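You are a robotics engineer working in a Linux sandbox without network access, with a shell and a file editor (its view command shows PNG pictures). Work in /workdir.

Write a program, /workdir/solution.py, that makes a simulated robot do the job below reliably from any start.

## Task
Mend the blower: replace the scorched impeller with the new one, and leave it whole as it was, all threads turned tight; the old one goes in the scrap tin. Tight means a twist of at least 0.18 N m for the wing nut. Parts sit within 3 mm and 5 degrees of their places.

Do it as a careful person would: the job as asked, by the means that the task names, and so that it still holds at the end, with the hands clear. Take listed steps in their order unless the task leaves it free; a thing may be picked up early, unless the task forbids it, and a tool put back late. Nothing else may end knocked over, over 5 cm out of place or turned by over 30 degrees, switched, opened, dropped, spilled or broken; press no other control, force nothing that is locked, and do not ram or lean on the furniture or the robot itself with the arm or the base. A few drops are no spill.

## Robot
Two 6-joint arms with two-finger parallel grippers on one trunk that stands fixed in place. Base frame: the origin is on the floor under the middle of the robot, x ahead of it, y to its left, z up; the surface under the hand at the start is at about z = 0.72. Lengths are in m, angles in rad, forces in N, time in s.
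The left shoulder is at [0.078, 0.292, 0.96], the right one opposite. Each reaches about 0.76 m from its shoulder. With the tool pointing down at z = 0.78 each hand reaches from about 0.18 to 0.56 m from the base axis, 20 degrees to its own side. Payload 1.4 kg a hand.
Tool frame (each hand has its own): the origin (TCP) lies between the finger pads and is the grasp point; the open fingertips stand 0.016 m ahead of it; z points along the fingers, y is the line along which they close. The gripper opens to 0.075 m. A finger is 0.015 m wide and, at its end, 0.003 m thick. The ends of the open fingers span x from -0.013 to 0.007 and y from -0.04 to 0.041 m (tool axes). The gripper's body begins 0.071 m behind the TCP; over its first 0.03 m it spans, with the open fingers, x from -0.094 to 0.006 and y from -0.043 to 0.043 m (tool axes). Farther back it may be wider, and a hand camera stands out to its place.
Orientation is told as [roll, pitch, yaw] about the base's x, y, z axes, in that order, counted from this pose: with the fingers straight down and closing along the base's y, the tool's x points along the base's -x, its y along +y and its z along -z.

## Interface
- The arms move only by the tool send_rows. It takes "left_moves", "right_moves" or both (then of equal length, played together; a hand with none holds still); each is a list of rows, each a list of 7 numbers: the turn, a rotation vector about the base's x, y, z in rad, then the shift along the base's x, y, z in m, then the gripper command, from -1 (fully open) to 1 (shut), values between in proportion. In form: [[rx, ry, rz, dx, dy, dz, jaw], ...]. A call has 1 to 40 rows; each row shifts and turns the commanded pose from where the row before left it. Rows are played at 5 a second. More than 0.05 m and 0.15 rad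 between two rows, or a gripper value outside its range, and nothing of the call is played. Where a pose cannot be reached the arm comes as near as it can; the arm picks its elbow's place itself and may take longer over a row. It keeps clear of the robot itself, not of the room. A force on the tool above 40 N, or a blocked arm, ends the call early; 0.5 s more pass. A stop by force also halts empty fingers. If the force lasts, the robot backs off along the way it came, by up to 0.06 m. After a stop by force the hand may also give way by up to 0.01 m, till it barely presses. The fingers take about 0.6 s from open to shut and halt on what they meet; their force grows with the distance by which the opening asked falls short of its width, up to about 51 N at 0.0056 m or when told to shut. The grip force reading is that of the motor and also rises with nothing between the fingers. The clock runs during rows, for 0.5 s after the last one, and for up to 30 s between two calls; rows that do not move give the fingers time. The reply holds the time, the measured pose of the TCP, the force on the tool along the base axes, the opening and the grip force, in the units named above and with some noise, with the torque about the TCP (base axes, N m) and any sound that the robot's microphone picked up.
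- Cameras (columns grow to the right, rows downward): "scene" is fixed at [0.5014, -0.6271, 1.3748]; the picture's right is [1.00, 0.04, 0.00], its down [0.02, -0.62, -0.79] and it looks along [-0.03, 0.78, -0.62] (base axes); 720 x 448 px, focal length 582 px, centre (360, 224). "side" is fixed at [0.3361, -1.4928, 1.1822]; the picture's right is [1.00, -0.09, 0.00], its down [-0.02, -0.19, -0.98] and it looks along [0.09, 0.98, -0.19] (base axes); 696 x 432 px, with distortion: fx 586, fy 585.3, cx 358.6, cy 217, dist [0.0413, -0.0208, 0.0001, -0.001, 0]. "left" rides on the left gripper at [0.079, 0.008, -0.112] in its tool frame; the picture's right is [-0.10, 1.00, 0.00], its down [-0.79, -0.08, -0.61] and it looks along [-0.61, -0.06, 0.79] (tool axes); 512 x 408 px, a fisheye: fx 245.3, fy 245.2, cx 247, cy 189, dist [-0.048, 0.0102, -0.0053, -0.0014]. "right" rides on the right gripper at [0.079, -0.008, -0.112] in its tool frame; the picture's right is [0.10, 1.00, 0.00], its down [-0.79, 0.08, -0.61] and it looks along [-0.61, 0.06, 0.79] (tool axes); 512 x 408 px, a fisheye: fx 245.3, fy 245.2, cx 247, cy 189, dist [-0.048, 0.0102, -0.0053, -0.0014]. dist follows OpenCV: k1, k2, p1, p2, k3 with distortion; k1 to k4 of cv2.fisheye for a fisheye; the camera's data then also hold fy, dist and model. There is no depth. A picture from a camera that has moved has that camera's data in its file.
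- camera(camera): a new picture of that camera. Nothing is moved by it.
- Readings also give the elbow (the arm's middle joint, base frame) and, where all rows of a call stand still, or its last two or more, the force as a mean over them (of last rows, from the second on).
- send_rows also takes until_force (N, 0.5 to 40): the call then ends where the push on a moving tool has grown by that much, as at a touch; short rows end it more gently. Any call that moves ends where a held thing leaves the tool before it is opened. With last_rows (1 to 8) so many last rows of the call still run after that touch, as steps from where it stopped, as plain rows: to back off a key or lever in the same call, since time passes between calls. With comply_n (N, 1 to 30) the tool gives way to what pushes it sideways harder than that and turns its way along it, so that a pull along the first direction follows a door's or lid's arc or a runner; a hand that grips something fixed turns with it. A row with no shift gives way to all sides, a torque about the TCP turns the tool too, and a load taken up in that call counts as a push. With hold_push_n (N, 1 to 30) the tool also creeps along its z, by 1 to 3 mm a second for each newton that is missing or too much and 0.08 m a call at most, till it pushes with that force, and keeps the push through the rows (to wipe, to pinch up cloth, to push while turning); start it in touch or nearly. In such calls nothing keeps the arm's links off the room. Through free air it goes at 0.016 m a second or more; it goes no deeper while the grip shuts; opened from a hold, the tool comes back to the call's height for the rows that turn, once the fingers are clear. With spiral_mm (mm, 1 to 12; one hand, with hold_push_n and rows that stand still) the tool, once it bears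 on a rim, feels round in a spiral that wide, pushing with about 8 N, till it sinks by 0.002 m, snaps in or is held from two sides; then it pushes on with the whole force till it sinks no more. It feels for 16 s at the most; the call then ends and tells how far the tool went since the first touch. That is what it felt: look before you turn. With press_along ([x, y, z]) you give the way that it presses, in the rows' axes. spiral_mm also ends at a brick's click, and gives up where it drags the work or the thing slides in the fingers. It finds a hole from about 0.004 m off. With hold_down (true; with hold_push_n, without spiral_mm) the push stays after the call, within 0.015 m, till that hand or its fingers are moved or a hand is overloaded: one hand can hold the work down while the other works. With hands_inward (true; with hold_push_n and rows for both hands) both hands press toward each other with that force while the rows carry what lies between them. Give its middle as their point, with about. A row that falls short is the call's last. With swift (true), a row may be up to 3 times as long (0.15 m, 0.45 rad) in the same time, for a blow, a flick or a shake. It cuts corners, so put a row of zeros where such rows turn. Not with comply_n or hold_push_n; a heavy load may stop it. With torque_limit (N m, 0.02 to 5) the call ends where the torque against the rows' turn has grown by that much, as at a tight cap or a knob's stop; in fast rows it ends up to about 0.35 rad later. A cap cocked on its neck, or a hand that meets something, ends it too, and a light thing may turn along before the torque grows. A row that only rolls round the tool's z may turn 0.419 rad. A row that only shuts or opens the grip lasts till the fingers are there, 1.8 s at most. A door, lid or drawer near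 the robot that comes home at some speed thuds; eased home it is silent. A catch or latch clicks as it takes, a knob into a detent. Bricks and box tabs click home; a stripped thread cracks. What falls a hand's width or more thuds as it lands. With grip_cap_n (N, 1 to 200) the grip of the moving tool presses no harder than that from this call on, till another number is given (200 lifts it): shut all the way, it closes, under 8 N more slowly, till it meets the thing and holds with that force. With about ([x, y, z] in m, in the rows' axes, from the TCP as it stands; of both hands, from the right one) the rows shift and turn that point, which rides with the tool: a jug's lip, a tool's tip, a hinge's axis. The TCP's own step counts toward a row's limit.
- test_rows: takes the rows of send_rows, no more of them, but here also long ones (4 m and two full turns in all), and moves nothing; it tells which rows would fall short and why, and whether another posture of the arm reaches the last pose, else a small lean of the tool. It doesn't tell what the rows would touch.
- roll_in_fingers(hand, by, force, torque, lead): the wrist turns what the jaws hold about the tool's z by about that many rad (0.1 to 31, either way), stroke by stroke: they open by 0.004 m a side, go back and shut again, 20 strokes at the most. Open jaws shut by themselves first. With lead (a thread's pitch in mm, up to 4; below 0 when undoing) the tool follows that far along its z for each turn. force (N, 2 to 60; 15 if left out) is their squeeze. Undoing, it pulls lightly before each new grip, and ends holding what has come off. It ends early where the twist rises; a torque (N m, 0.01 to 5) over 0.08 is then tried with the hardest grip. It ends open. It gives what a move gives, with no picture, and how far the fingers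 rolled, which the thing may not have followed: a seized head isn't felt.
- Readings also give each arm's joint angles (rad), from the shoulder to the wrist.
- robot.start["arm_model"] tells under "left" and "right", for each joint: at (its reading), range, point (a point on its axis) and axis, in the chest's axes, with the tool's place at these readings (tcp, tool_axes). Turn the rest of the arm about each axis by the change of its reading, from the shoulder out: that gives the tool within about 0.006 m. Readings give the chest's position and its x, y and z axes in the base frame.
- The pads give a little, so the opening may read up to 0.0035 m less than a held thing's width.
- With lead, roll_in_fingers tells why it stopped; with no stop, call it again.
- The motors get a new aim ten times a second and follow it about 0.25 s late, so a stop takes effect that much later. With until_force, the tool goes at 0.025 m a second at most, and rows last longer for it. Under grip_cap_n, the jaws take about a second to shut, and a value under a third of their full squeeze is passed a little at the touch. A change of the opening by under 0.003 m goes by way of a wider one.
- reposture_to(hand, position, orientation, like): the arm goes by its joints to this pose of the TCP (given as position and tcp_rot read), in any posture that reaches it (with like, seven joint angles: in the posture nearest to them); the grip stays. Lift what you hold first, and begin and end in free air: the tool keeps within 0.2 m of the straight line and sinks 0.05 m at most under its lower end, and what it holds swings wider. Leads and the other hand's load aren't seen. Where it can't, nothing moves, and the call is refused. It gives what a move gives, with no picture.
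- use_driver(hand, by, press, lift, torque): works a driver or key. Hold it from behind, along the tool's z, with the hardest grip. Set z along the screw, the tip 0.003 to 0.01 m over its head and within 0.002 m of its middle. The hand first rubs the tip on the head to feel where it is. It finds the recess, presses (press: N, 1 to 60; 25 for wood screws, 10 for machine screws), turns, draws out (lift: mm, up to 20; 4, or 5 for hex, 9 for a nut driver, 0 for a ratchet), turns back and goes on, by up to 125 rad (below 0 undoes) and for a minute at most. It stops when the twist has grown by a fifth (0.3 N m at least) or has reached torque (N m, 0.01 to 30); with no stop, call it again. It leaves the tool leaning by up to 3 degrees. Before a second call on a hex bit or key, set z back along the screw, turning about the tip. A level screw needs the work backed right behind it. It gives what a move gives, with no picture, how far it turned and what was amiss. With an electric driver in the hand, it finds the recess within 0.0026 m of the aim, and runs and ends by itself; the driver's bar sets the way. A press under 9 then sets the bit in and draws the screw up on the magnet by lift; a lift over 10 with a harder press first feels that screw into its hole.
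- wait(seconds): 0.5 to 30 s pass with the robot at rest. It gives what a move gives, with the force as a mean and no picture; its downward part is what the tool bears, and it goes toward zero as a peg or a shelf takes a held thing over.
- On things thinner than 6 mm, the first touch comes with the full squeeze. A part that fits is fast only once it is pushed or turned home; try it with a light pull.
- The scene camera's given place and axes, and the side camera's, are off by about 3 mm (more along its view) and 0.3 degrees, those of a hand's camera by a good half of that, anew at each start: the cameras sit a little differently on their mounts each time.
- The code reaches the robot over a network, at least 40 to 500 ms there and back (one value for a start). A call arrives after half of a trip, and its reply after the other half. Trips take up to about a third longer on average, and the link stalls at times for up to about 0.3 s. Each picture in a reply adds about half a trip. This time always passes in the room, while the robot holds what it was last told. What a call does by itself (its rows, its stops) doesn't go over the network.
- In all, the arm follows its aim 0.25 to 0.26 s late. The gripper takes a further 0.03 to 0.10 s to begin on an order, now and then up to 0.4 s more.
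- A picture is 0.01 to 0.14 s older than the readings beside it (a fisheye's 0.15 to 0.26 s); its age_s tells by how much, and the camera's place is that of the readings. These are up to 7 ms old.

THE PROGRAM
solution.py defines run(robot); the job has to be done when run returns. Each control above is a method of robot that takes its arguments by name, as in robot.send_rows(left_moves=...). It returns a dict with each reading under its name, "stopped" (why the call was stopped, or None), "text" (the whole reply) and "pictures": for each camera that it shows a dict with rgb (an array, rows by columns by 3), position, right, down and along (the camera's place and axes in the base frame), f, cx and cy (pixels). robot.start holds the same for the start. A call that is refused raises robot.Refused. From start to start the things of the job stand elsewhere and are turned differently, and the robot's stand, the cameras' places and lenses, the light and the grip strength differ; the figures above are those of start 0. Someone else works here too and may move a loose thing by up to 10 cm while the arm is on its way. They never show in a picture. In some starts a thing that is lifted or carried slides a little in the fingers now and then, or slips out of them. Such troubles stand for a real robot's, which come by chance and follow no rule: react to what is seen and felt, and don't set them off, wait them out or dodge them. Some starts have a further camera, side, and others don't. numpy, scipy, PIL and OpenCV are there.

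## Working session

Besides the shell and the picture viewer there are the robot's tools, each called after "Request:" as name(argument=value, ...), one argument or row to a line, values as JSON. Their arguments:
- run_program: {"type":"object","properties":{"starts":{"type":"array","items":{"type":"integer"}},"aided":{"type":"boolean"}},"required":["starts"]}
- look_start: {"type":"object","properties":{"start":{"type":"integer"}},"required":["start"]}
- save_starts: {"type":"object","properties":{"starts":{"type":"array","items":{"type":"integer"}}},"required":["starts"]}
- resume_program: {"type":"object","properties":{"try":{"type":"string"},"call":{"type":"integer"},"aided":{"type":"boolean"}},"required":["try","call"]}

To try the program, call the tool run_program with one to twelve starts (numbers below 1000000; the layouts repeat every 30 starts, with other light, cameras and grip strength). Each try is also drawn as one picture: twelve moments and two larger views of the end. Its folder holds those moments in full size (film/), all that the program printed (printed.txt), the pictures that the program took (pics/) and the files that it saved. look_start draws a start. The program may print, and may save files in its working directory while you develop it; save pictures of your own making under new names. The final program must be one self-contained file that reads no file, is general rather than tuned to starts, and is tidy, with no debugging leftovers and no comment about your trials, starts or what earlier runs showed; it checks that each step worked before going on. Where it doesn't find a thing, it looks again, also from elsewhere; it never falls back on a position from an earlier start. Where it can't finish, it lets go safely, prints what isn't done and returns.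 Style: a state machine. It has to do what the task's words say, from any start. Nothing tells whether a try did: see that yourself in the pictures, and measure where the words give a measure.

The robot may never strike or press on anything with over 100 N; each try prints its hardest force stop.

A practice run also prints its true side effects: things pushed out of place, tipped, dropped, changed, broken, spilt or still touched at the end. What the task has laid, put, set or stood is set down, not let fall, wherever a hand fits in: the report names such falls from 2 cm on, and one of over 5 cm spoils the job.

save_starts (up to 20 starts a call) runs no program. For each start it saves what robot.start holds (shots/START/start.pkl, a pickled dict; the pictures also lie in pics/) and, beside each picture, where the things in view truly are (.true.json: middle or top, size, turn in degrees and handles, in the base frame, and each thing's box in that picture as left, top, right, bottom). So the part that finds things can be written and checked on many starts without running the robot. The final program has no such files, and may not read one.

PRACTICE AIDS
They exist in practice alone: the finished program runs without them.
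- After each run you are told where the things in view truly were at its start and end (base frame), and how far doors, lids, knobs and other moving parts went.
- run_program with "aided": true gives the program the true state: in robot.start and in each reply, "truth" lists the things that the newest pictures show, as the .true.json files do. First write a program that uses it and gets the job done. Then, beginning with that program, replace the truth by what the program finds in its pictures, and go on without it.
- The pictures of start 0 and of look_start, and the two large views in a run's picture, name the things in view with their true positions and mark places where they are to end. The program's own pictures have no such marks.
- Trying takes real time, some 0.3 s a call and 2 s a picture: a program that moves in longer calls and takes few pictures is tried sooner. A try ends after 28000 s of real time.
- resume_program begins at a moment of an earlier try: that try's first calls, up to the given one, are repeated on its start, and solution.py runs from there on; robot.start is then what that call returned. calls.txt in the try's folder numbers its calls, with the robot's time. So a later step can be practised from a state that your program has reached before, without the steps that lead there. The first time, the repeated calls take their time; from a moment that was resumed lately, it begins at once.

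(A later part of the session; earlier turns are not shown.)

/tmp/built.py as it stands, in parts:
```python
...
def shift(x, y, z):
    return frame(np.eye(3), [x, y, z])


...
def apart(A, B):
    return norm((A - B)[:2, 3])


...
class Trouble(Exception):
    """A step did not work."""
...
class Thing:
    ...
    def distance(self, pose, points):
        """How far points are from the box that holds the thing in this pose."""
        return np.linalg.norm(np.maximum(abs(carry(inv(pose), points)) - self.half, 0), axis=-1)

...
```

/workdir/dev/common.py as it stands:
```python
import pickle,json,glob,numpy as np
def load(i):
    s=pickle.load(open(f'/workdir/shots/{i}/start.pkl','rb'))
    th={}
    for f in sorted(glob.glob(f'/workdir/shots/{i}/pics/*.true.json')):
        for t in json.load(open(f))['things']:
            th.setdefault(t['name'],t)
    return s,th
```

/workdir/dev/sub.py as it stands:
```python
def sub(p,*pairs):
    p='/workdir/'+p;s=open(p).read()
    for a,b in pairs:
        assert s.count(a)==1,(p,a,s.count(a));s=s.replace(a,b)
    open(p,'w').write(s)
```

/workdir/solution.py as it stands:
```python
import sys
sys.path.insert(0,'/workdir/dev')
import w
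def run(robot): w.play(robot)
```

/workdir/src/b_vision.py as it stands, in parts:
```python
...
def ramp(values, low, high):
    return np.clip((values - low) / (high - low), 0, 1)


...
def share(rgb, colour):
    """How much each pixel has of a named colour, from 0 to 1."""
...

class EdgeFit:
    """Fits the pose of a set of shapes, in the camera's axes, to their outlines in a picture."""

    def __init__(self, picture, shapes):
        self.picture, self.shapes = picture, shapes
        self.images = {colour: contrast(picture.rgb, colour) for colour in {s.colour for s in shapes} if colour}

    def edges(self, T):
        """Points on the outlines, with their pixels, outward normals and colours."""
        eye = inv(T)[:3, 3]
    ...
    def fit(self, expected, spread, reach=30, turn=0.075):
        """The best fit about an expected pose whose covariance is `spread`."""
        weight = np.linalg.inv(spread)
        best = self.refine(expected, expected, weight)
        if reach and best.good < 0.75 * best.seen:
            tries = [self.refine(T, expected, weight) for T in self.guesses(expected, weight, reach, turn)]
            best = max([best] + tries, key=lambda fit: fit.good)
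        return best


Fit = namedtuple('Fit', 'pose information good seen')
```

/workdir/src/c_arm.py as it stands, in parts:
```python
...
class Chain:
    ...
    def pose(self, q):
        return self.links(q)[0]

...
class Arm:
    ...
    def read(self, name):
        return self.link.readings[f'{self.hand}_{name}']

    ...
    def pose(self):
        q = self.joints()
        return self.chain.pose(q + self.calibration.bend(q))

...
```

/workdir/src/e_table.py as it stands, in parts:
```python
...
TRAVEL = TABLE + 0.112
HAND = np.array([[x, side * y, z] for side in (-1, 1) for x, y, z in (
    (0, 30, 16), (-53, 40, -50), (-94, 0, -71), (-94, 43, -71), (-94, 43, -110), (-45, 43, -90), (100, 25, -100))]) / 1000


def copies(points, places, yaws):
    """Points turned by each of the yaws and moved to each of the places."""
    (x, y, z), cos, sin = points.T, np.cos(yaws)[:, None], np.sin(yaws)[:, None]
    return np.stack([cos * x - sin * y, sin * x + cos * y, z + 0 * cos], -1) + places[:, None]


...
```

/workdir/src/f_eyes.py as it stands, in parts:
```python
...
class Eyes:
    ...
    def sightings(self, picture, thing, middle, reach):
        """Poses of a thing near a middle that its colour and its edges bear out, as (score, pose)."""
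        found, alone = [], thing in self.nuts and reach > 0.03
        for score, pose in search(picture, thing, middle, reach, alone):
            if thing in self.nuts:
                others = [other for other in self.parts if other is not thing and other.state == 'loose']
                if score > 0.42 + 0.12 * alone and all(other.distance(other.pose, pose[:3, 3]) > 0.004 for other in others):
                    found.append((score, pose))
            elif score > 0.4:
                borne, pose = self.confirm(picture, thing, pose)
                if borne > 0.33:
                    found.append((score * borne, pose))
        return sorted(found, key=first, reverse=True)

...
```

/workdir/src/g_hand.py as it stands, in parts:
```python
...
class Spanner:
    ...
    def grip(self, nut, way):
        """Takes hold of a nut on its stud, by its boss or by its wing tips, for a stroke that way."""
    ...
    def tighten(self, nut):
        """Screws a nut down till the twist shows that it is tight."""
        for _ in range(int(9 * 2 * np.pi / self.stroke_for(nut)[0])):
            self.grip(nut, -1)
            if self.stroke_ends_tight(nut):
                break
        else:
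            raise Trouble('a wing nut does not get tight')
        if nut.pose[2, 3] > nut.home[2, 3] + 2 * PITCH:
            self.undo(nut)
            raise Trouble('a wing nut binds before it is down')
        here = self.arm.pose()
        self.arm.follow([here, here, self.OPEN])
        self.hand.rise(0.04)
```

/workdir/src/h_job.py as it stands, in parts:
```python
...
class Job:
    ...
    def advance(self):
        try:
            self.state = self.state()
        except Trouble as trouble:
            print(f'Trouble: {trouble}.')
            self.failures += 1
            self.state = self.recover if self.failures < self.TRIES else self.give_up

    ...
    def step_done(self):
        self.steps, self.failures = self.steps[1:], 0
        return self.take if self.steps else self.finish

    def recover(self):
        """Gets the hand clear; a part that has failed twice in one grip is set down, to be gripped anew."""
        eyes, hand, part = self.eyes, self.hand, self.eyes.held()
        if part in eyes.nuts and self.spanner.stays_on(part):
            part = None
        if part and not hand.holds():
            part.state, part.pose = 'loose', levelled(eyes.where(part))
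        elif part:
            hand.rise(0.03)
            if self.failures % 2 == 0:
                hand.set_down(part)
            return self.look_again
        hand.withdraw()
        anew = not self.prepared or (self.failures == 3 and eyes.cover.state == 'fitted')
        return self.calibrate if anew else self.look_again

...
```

```bash
cd /workdir/dev; cat build.py; cat mock.py | head -70; awk 'length>120{print FILENAME": "FNR": "length}' ../src/*.py; python -m pyflakes --version 2>&1 | head -1
```

```text
# build.py final|dev
import sys,glob
if sys.argv[1]=='dev':
    open('/workdir/solution.py','w').write("import sys\nsys.path.insert(0,'/workdir/dev')\nimport w\ndef run(robot): w.play(robot)\n")
else:
    open('/workdir/solution.py','w').write(open('/workdir/src/0_head.txt').read()+''.join(open(f).read() for f in sorted(glob.glob('/workdir/src/[a-y]_*.py'))))
# kinematic dry run
from ov import *
from common import load
import traceback
class Scene:
    def __init__(s,c,gains): s.c=c;s.rgb=np.float32(c['rgb'])[...,:3];s.rgb=s.rgb*colour_gains(s.rgb)
    def from_above(s,g):
        c=s.c;q=(g-np.array(c['position']))@np.array([c['right'],c['down'],c['along']]).T;at=q[...,:2]/np.maximum(q[...,2:],1e-3)*c['f']+[c['cx'],c['cy']]
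        return sample(s.rgb,at),sample(np.ones(s.rgb.shape[:2],np.float32),at)>.99
class Rob:
    class Refused(Exception): pass
    def __init__(s,start): s.start=start
def dry(i,verbose=False):
    s,th=load(i);job=Job(Rob(s));arm,eyes,hand,sp=job.arm,job.eyes,job.hand,job.spanner
    S=dict(q=arm.joints(),w=.075,path=[],rows=0)
    B=tpose(th['blue fan cover']);B[2,3]=TABLE;LF=flat(*th['leaflet']['centre'][:2],TABLE,rad(th['leaflet']['yaw'])) if 'leaflet' in th else None
    arm.joints=lambda:S['q'];arm.read=lambda n:{'width':S['w'],'moment':[0,0,.6]}[n]
    def follow(steps,learn=False,**o):
        if 'torque_limit' in o and job.steps[0][0].pose[2,3]<.0765: return True
        for st in steps:
            S['rows']+=1
            if np.ndim(st):
                q=arm.aim_at(st);S['jump']=max(S.get('jump',0),abs(q-S['q'])[:3].max());S['q']=q;arm.goal=st;h=eyes.held();S['path'].append((st,h and eyes.where(h),h,job.state.__name__,len(job.steps)))
            else: S['w']=st if st>0 else job.steps[0][0].grip.width
    arm.follow=follow;arm.settle=lambda g,*a:follow([g]);arm.descend=lambda g,*a:(arm.go(above(g,-.002),g),setattr(job.link,'heard','snap'),0.0)[2]
    eyes.look=lambda:None;hand.holds=lambda:True;eyes.find=lambda t:0.0;arm.calibration.feel=lambda *a:None
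    def see(*a,**k): eyes.blower.pose=B;return True
    eyes.see_blower=see
    imp=th.get('impeller');T={eyes.blower:B,eyes.tin:tpose(th['scrap tin']),eyes.new:tpose(imp) if imp else flat(.3,.35,TABLE,0)}
    eyes.candidates=lambda p,t,*a:[T[t]];eyes.in_place=lambda p:True
    def cf():
        return sp.arm.pose()[2,3]>0 and job.steps[0][1]=='on the table'
    sp.comes_free=cf
    pics=[Scene(s['pictures']['scene'],1)]+[Picture(s['pictures'][k],colour_gains(np.float32(s['pictures'][k]['rgb']))) for k in('left','right')]
    init=Table.__init__;foot=Table.leaflet_foot
    Table.__init__=lambda t,p,b:init(t,pics,b)
    if LF is not None: Table.leaflet_foot=lambda t,b:LF
    job.state=job.calibrate;msg=''
    import builtins;pr=builtins.print;builtins.print=lambda *a,**k:None
    try:
        while job.state: job.state=job.state()
    except Trouble as e: msg=f'{job.state.__name__} {len(job.steps)} {e} '+' '.join(x.name for x in traceback.extract_tb(e.__traceback__)[1:])
    finally: Table.__init__=init;Table.leaflet_foot=foot;builtins.print=pr
    t=eyes.table;r=[]
    if t:
        beam=Thing('b',[Box(-.033,.033,.12,.43,'x')],'',1);bp=shift(.04,0,.823)
        for th_,pose in((t.leaflet,t.leaflet.pose),(beam,bp)):
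            r.append(min((th_.distance(pose,carry(p,HAND)).min(),st,n) for p,hp,h,st,n in S['path']))
            r.append(min([(th_.distance(pose,carry(hp,h.corners)).min(),st,n) for p,hp,h,st,n in S['path'] if h] or [(9,'',0)]))
    print(i,S['rows'],round(S['jump'],2),[(int(a*1e3),b[:4],c) for a,b,c in r],[tuple((p.spot[:2,3]*100).round().astype(int).tolist()) for p in eyes.parts if p.spot is not None],msg)
if __name__=='__main__':
    for i in (map(int,sys.argv[1:]) if len(sys.argv)>1 else range(30)): dry(i)
../src/b_vision.py: 268: 121
../src/c_arm.py: 419: 124
../src/e_table.py: 7: 122
../src/e_table.py: 76: 122
../src/f_eyes.py: 127: 124
../src/f_eyes.py: 145: 125
../src/f_eyes.py: 201: 124
../src/g_hand.py: 46: 126
python3.13: No module named pyflakes
```

```bash
cat /tmp/c1.txt /tmp/c2.txt | awk '{printf "%s %s %s %s %s %s %s %s | ", substr($1,10),substr($2,1,1),$3,$4,$5,$6,$7,$8; if(NR%3==0) print ""}'; cd /workdir; awk 'length>120{print FILENAME":"FNR": "$0}' src/*.py; grep -n "holds\b" src/*.py | head -3
```

```text
12 T 0.67 0.73 0.50 0.83 0.89 0.80 | 13 T 0.71 0.83 0.55 0.79 0.92 0.82 | 14 T 0.59 0.83 0.52 0.76 0.86 0.82 | 
15 T 0.67 0.70 0.53 0.78 0.98 0.67 | 16 T 0.81 0.76 0.49 0.83 0.68 0.83 | 17 T 0.65 0.79 0.61 0.80 0.87 0.75 | 
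18 T 0.57 0.71 0.54 0.76 0.74 0.73 | 19 T 0.81 0.79 0.58 0.80 0.84 0.85 | 20 T 0.84 0.83 0.61 0.84 0.96 0.70 | 
21 T 0.58 0.70 0.52 0.78 0.95 0.68 | 13 T 0.81 0.81 0.56 0.80 0.90 0.82 | 14 T 0.76 0.83 0.51 0.76 0.86 0.82 | 
16 T 0.82 0.77 0.50 0.81 0.75 0.82 | 21 T 0.75 0.71 0.53 0.78 0.96 0.68 | 22 T 0.80 0.78 0.50 0.78 0.70 0.79 | 
23 T 0.73 0.78 0.82 0.78 0.72 0.64 | 24 T 0.62 0.79 0.73 0.78 0.75 0.76 | 25 T 0.66 0.70 0.57 0.74 0.99 0.74 | 
26 T 0.74 0.69 0.69 0.82 0.88 0.71 | 27 T 0.79 0.73 0.61 0.93 0.73 0.72 | 28 T 0.85 0.86 0.72 0.82 0.99 0.72 | 
29 T 0.81 0.62 0.51 0.79 0.90 0.83 | 30 T 0.69 0.81 0.52 0.83 0.83 0.81 | 31 T 0.66 0.83 0.69 0.86 0.95 0.71 | 
32 T 0.80 0.83 0.56 0.88 0.88 0.78 | 33 T 0.74 0.81 0.54 0.79 0.78 0.73 | 34 T 0.79 0.53 0.50 0.78 0.94 0.84 | 
35 T 0.73 0.68 0.46 0.77 0.95 0.90 | 36 T 0.63 0.83 0.75 0.84 0.79 0.79 | 37 T 0.86 0.85 0.55 0.77 0.97 0.70 | 
38 T 0.60 0.77 0.56 0.79 0.79 0.76 | 39 T 0.75 0.74 0.49 0.83 0.85 0.78 | 40 T 0.85 0.88 0.50 0.78 0.92 0.72 | 
41 T 0.69 0.90 0.87 0.94 0.89 0.90 | 42 T 0.64 0.70 0.55 0.75 0.82 0.74 | 43 T 0.62 0.87 0.57 0.80 0.94 0.80 | 
44 T 0.78 0.84 0.53 0.76 0.86 0.78 | 45 T 0.77 0.63 0.57 0.79 0.86 0.58 | 46 T 0.84 0.72 0.46 0.87 0.81 0.86 | 
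47 T 0.55 0.80 0.67 0.78 0.70 0.61 | 48 T 0.69 0.86 0.57 0.85 0.96 0.83 | 49 T 0.82 0.89 0.57 0.82 0.91 0.80 | 
50 T 0.84 0.81 0.56 0.78 0.80 0.68 | 51 T 0.53 0.64 0.44 0.78 0.90 0.60 | 52 T 0.78 0.83 0.53 0.83 0.80 0.77 | 
53 T 0.80 0.83 0.81 0.85 0.78 0.68 | src/b_vision.py:268:         best *= ramp(cv2.matchTemplate(np.float32(share(rgb, 'wood') * seen), ring / ring.sum(), cv2.TM_CCORR), 0.5, 0.9)
src/c_arm.py:419:             if lag > 0.015 or (lag > 0.004 and any(asked - level > stall and got - height < 0.002 for asked, got in track)):
src/e_table.py:7:     (0, 30, 16), (-53, 40, -50), (-94, 0, -71), (-94, 43, -71), (-94, 43, -110), (-45, 43, -90), (100, 25, -100))]) / 1000
src/e_table.py:76:         outline = np.array(list(product(np.linspace(-1, 1, 9), np.linspace(-1, 1, 5), [0]))) * np.maximum(part.half, 0.02)
src/f_eyes.py:127:                 if score > 0.42 + 0.12 * alone and all(other.distance(other.pose, pose[:3, 3]) > 0.004 for other in others):
src/f_eyes.py:145:         poses = [pose for _, pose in sorted(found, key=first, reverse=True) if apart(pose, shift(*self.arm.base)) < farthest]
src/f_eyes.py:201:         return part.state == 'loose' and self.tin.distance(self.tin.pose, part.pose[:3, 3] * [1, 1, 0] + TABLE * UP) < 0.001
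src/g_hand.py:46:         for lean, askew in product([*leans, 0.1, -0.1, 0.7, -0.35, 0.9], (0, -0.25, 0.25) if part in self.eyes.nuts else [0]):
src/b_vision.py:243:    """Places within reach of a middle where the bodies' outline holds the colour and its border does not.
src/d_things.py:28:        """How far points are from the box that holds the thing in this pose."""
src/g_hand.py:99:    def holds(self):
```

```bash
cd /workdir/dev; python - <<'E'
from sub import sub
sub('src/b_vision.py',
("""        best *= ramp(cv2.matchTemplate(np.float32(share(rgb, 'wood') * seen), ring / ring.sum(), cv2.TM_CCORR), 0.5, 0.9)
""","""        wood = cv2.matchTemplate(np.float32(share(rgb, 'wood') * seen), ring / ring.sum(), cv2.TM_CCORR)
        best *= ramp(wood, 0.5, 0.9)
"""),
("class EdgeFit:\n","Fit = namedtuple('Fit', 'pose information good seen')\n\n\nclass EdgeFit:\n"),
("        return best\n\n\nFit = namedtuple('Fit', 'pose information good seen')\n","        return best\n"))
sub('src/c_arm.py',
("""            if lag > 0.015 or (lag > 0.004 and any(asked - level > stall and got - height < 0.002 for asked, got in track)):
""","""            stalled = any(asked - level > stall and got - height < 0.002 for asked, got in track)
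            if lag > 0.015 or (lag > 0.004 and stalled):
"""))
sub('src/e_table.py',
("""HAND = np.array([[x, side * y, z] for side in (-1, 1) for x, y, z in (
    (0, 30, 16), (-53, 40, -50), (-94, 0, -71), (-94, 43, -71), (-94, 43, -110), (-45, 43, -90), (100, 25, -100))]) / 1000
""","""HAND = 0.001 * np.array([[x, side * y, z] for side in (-1, 1) for x, y, z in (
    (0, 30, 16), (-53, 40, -50), (-94, 0, -71), (-94, 43, -71), (-94, 43, -110), (-45, 43, -90), (100, 25, -100))])
"""),
("""        outline = np.array(list(product(np.linspace(-1, 1, 9), np.linspace(-1, 1, 5), [0]))) * np.maximum(part.half, 0.02)
        covered = copies(outline, places, yaws - part.grip.turn)
""","""        outline = np.array(list(product(np.linspace(-1, 1, 9), np.linspace(-1, 1, 5), [0])))
        covered = copies(outline * np.maximum(part.half, 0.02), places, yaws - part.grip.turn)
"""))
sub('src/f_eyes.py',
("""                others = [other for other in self.parts if other is not thing and other.state == 'loose']
                if score > 0.42 + 0.12 * alone and all(other.distance(other.pose, pose[:3, 3]) > 0.004 for other in others):
""","""                clear = all(other.distance(other.pose, pose[:3, 3]) > 0.004
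                            for other in self.parts if other is not thing and other.state == 'loose')
                if score > 0.42 + 0.12 * alone and clear:
"""),
("""        poses = [pose for _, pose in sorted(found, key=first, reverse=True) if apart(pose, shift(*self.arm.base)) < farthest]
""","""        found.sort(key=first, reverse=True)
        poses = [pose for _, pose in found if apart(pose, shift(*self.arm.base)) < farthest]
"""),
("""        return part.state == 'loose' and self.tin.distance(self.tin.pose, part.pose[:3, 3] * [1, 1, 0] + TABLE * UP) < 0.001
""","""        return part.state == 'loose' and self.tin.distance(self.tin.pose, [*part.pose[:2, 3], TABLE]) < 0.001
"""))
sub('src/g_hand.py',
("""        for lean, askew in product([*leans, 0.1, -0.1, 0.7, -0.35, 0.9], (0, -0.25, 0.25) if part in self.eyes.nuts else [0]):
""","""        askews = (0, -0.25, 0.25) if part in self.eyes.nuts else (0,)
        for lean, askew in product((*leans, 0.1, -0.1, 0.7, -0.35, 0.9), askews):
"""))
sub('src/h_job.py',
("        except Trouble as trouble:\n","        except (Trouble, ValueError, cv2.error) as trouble:\n"),
('''        """Gets the hand clear; a part that has failed twice in one grip is set down, to be gripped anew."""
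''','''        """Gets the hand clear; after repeated trouble a part is gripped anew, or the arm calibrated anew."""
'''))
E
cat > lint.py <<'E'
import ast,re,collections
s=open('/workdir/solution.py').read();t=ast.parse(s)
names=collections.Counter(re.findall(r'[A-Za-z_]\w*',s))
for n in ast.walk(t):
    if isinstance(n,(ast.FunctionDef,ast.ClassDef)) and names[n.name]<2: print('unused def',n.name)
    if isinstance(n,ast.Name) and isinstance(n.ctx,ast.Store) and names[n.id]<2: print('unused name',n.id)
    if isinstance(n,ast.Attribute) and isinstance(n.ctx,ast.Store) and names[n.attr]<2: print('unused attr',n.attr)
    if isinstance(n,ast.FunctionDef):
        loads={x.id for x in ast.walk(n) if isinstance(x,ast.Name) and isinstance(x.ctx,ast.Load)}
        st={x.id for x in ast.walk(n) if isinstance(x,ast.Name) and isinstance(x.ctx,ast.Store)}|{a.arg for a in n.args.args}
        u=st-loads-{'_','self'}
        if u: print('unused local',n.name,u)
print('long',[i+1 for i,l in enumerate(s.split('\n')) if len(l)>120],len(s.split('\n')))
E
python build.py final; python lint.py; python mock.py 0 7 13 22 | cut -c1-220; head -20 ../solution.py
```

```text
unused local outline {'eye'}
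unused local hides {'eye', 'grow'}
unused attr __doc__
long [] 1907
0 3232 0.22 [(51, 'take', 3), (42, 'deli', 7), (41, 'take', 5), (101, 'deli', 4)] [(32, 49), (43, 32), (35, -6), (27, 63)] 
7 3038 0.26 [(50, 'take', 5), (11, 'deli', 8), (37, 'deli', 1), (59, 'deli', 4)] [(32, 48), (42, 25), (50, 19), (33, 24)] 
13 3265 0.24 [(57, 'deli', 6), (24, 'deli', 8), (44, 'take', 5), (119, 'deli', 4)] [(36, 47), (42, 22), (51, 14), (38, 29)] 
22 3080 0.23 [(44, 'take', 1), (43, 'deli', 4), (55, 'take', 10), (50, 'deli', 4)] [(30, 58), (30, 72), (39, -6), (42, 31)] 
"""Mends the blower: the scorched impeller goes into the scrap tin and the new one takes its place.

The left arm does the work, guided by its own camera. The blower is also its yardstick: every view
of it corrects what is known of the arm's errors. Heights are felt, and each step is checked.
"""

from collections import namedtuple
from contextlib import suppress
from itertools import product

import cv2
import numpy as np

cv2.setNumThreads(1)
UP = np.array([0.0, 0.0, 1.0])
TOOL_DOWN = np.diag([-1.0, 1.0, -1.0])
TIP = np.array([0.0015, 0, 0.016])


# ---------------------------------------------------------------- rigid motions
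```

```bash
cd /workdir/dev; python - <<'E'
from sub import sub
sub('src/h_job.py',
("""        self.steps, self.failures = self.steps[1:], 0
""","""        (part, place), self.failures = self.steps.pop(0), 0
        print(f'Done: the {part.name} is {place}.')
"""))
sub('src/g_hand.py',
("""            raise Trouble('a wing nut binds before it is down')
""","""            raise Trouble('a wing nut binds before it is down')
        print(f'The wing nut is tight, at a twist of {abs(self.arm.read("moment")[2]):.2f} N m.')
"""))
E
python build.py final; python lint.py; python mock.py 7 | cut -c1-220; cp ../solution.py /tmp/final_024.py
```

```text
unused local outline {'eye'}
unused local hides {'grow', 'eye'}
unused attr __doc__
long [] 1909
7 3038 0.26 [(50, 'take', 5), (11, 'deli', 8), (37, 'deli', 1), (59, 'deli', 4)] [(32, 48), (42, 25), (50, 19), (33, 24)] 
```

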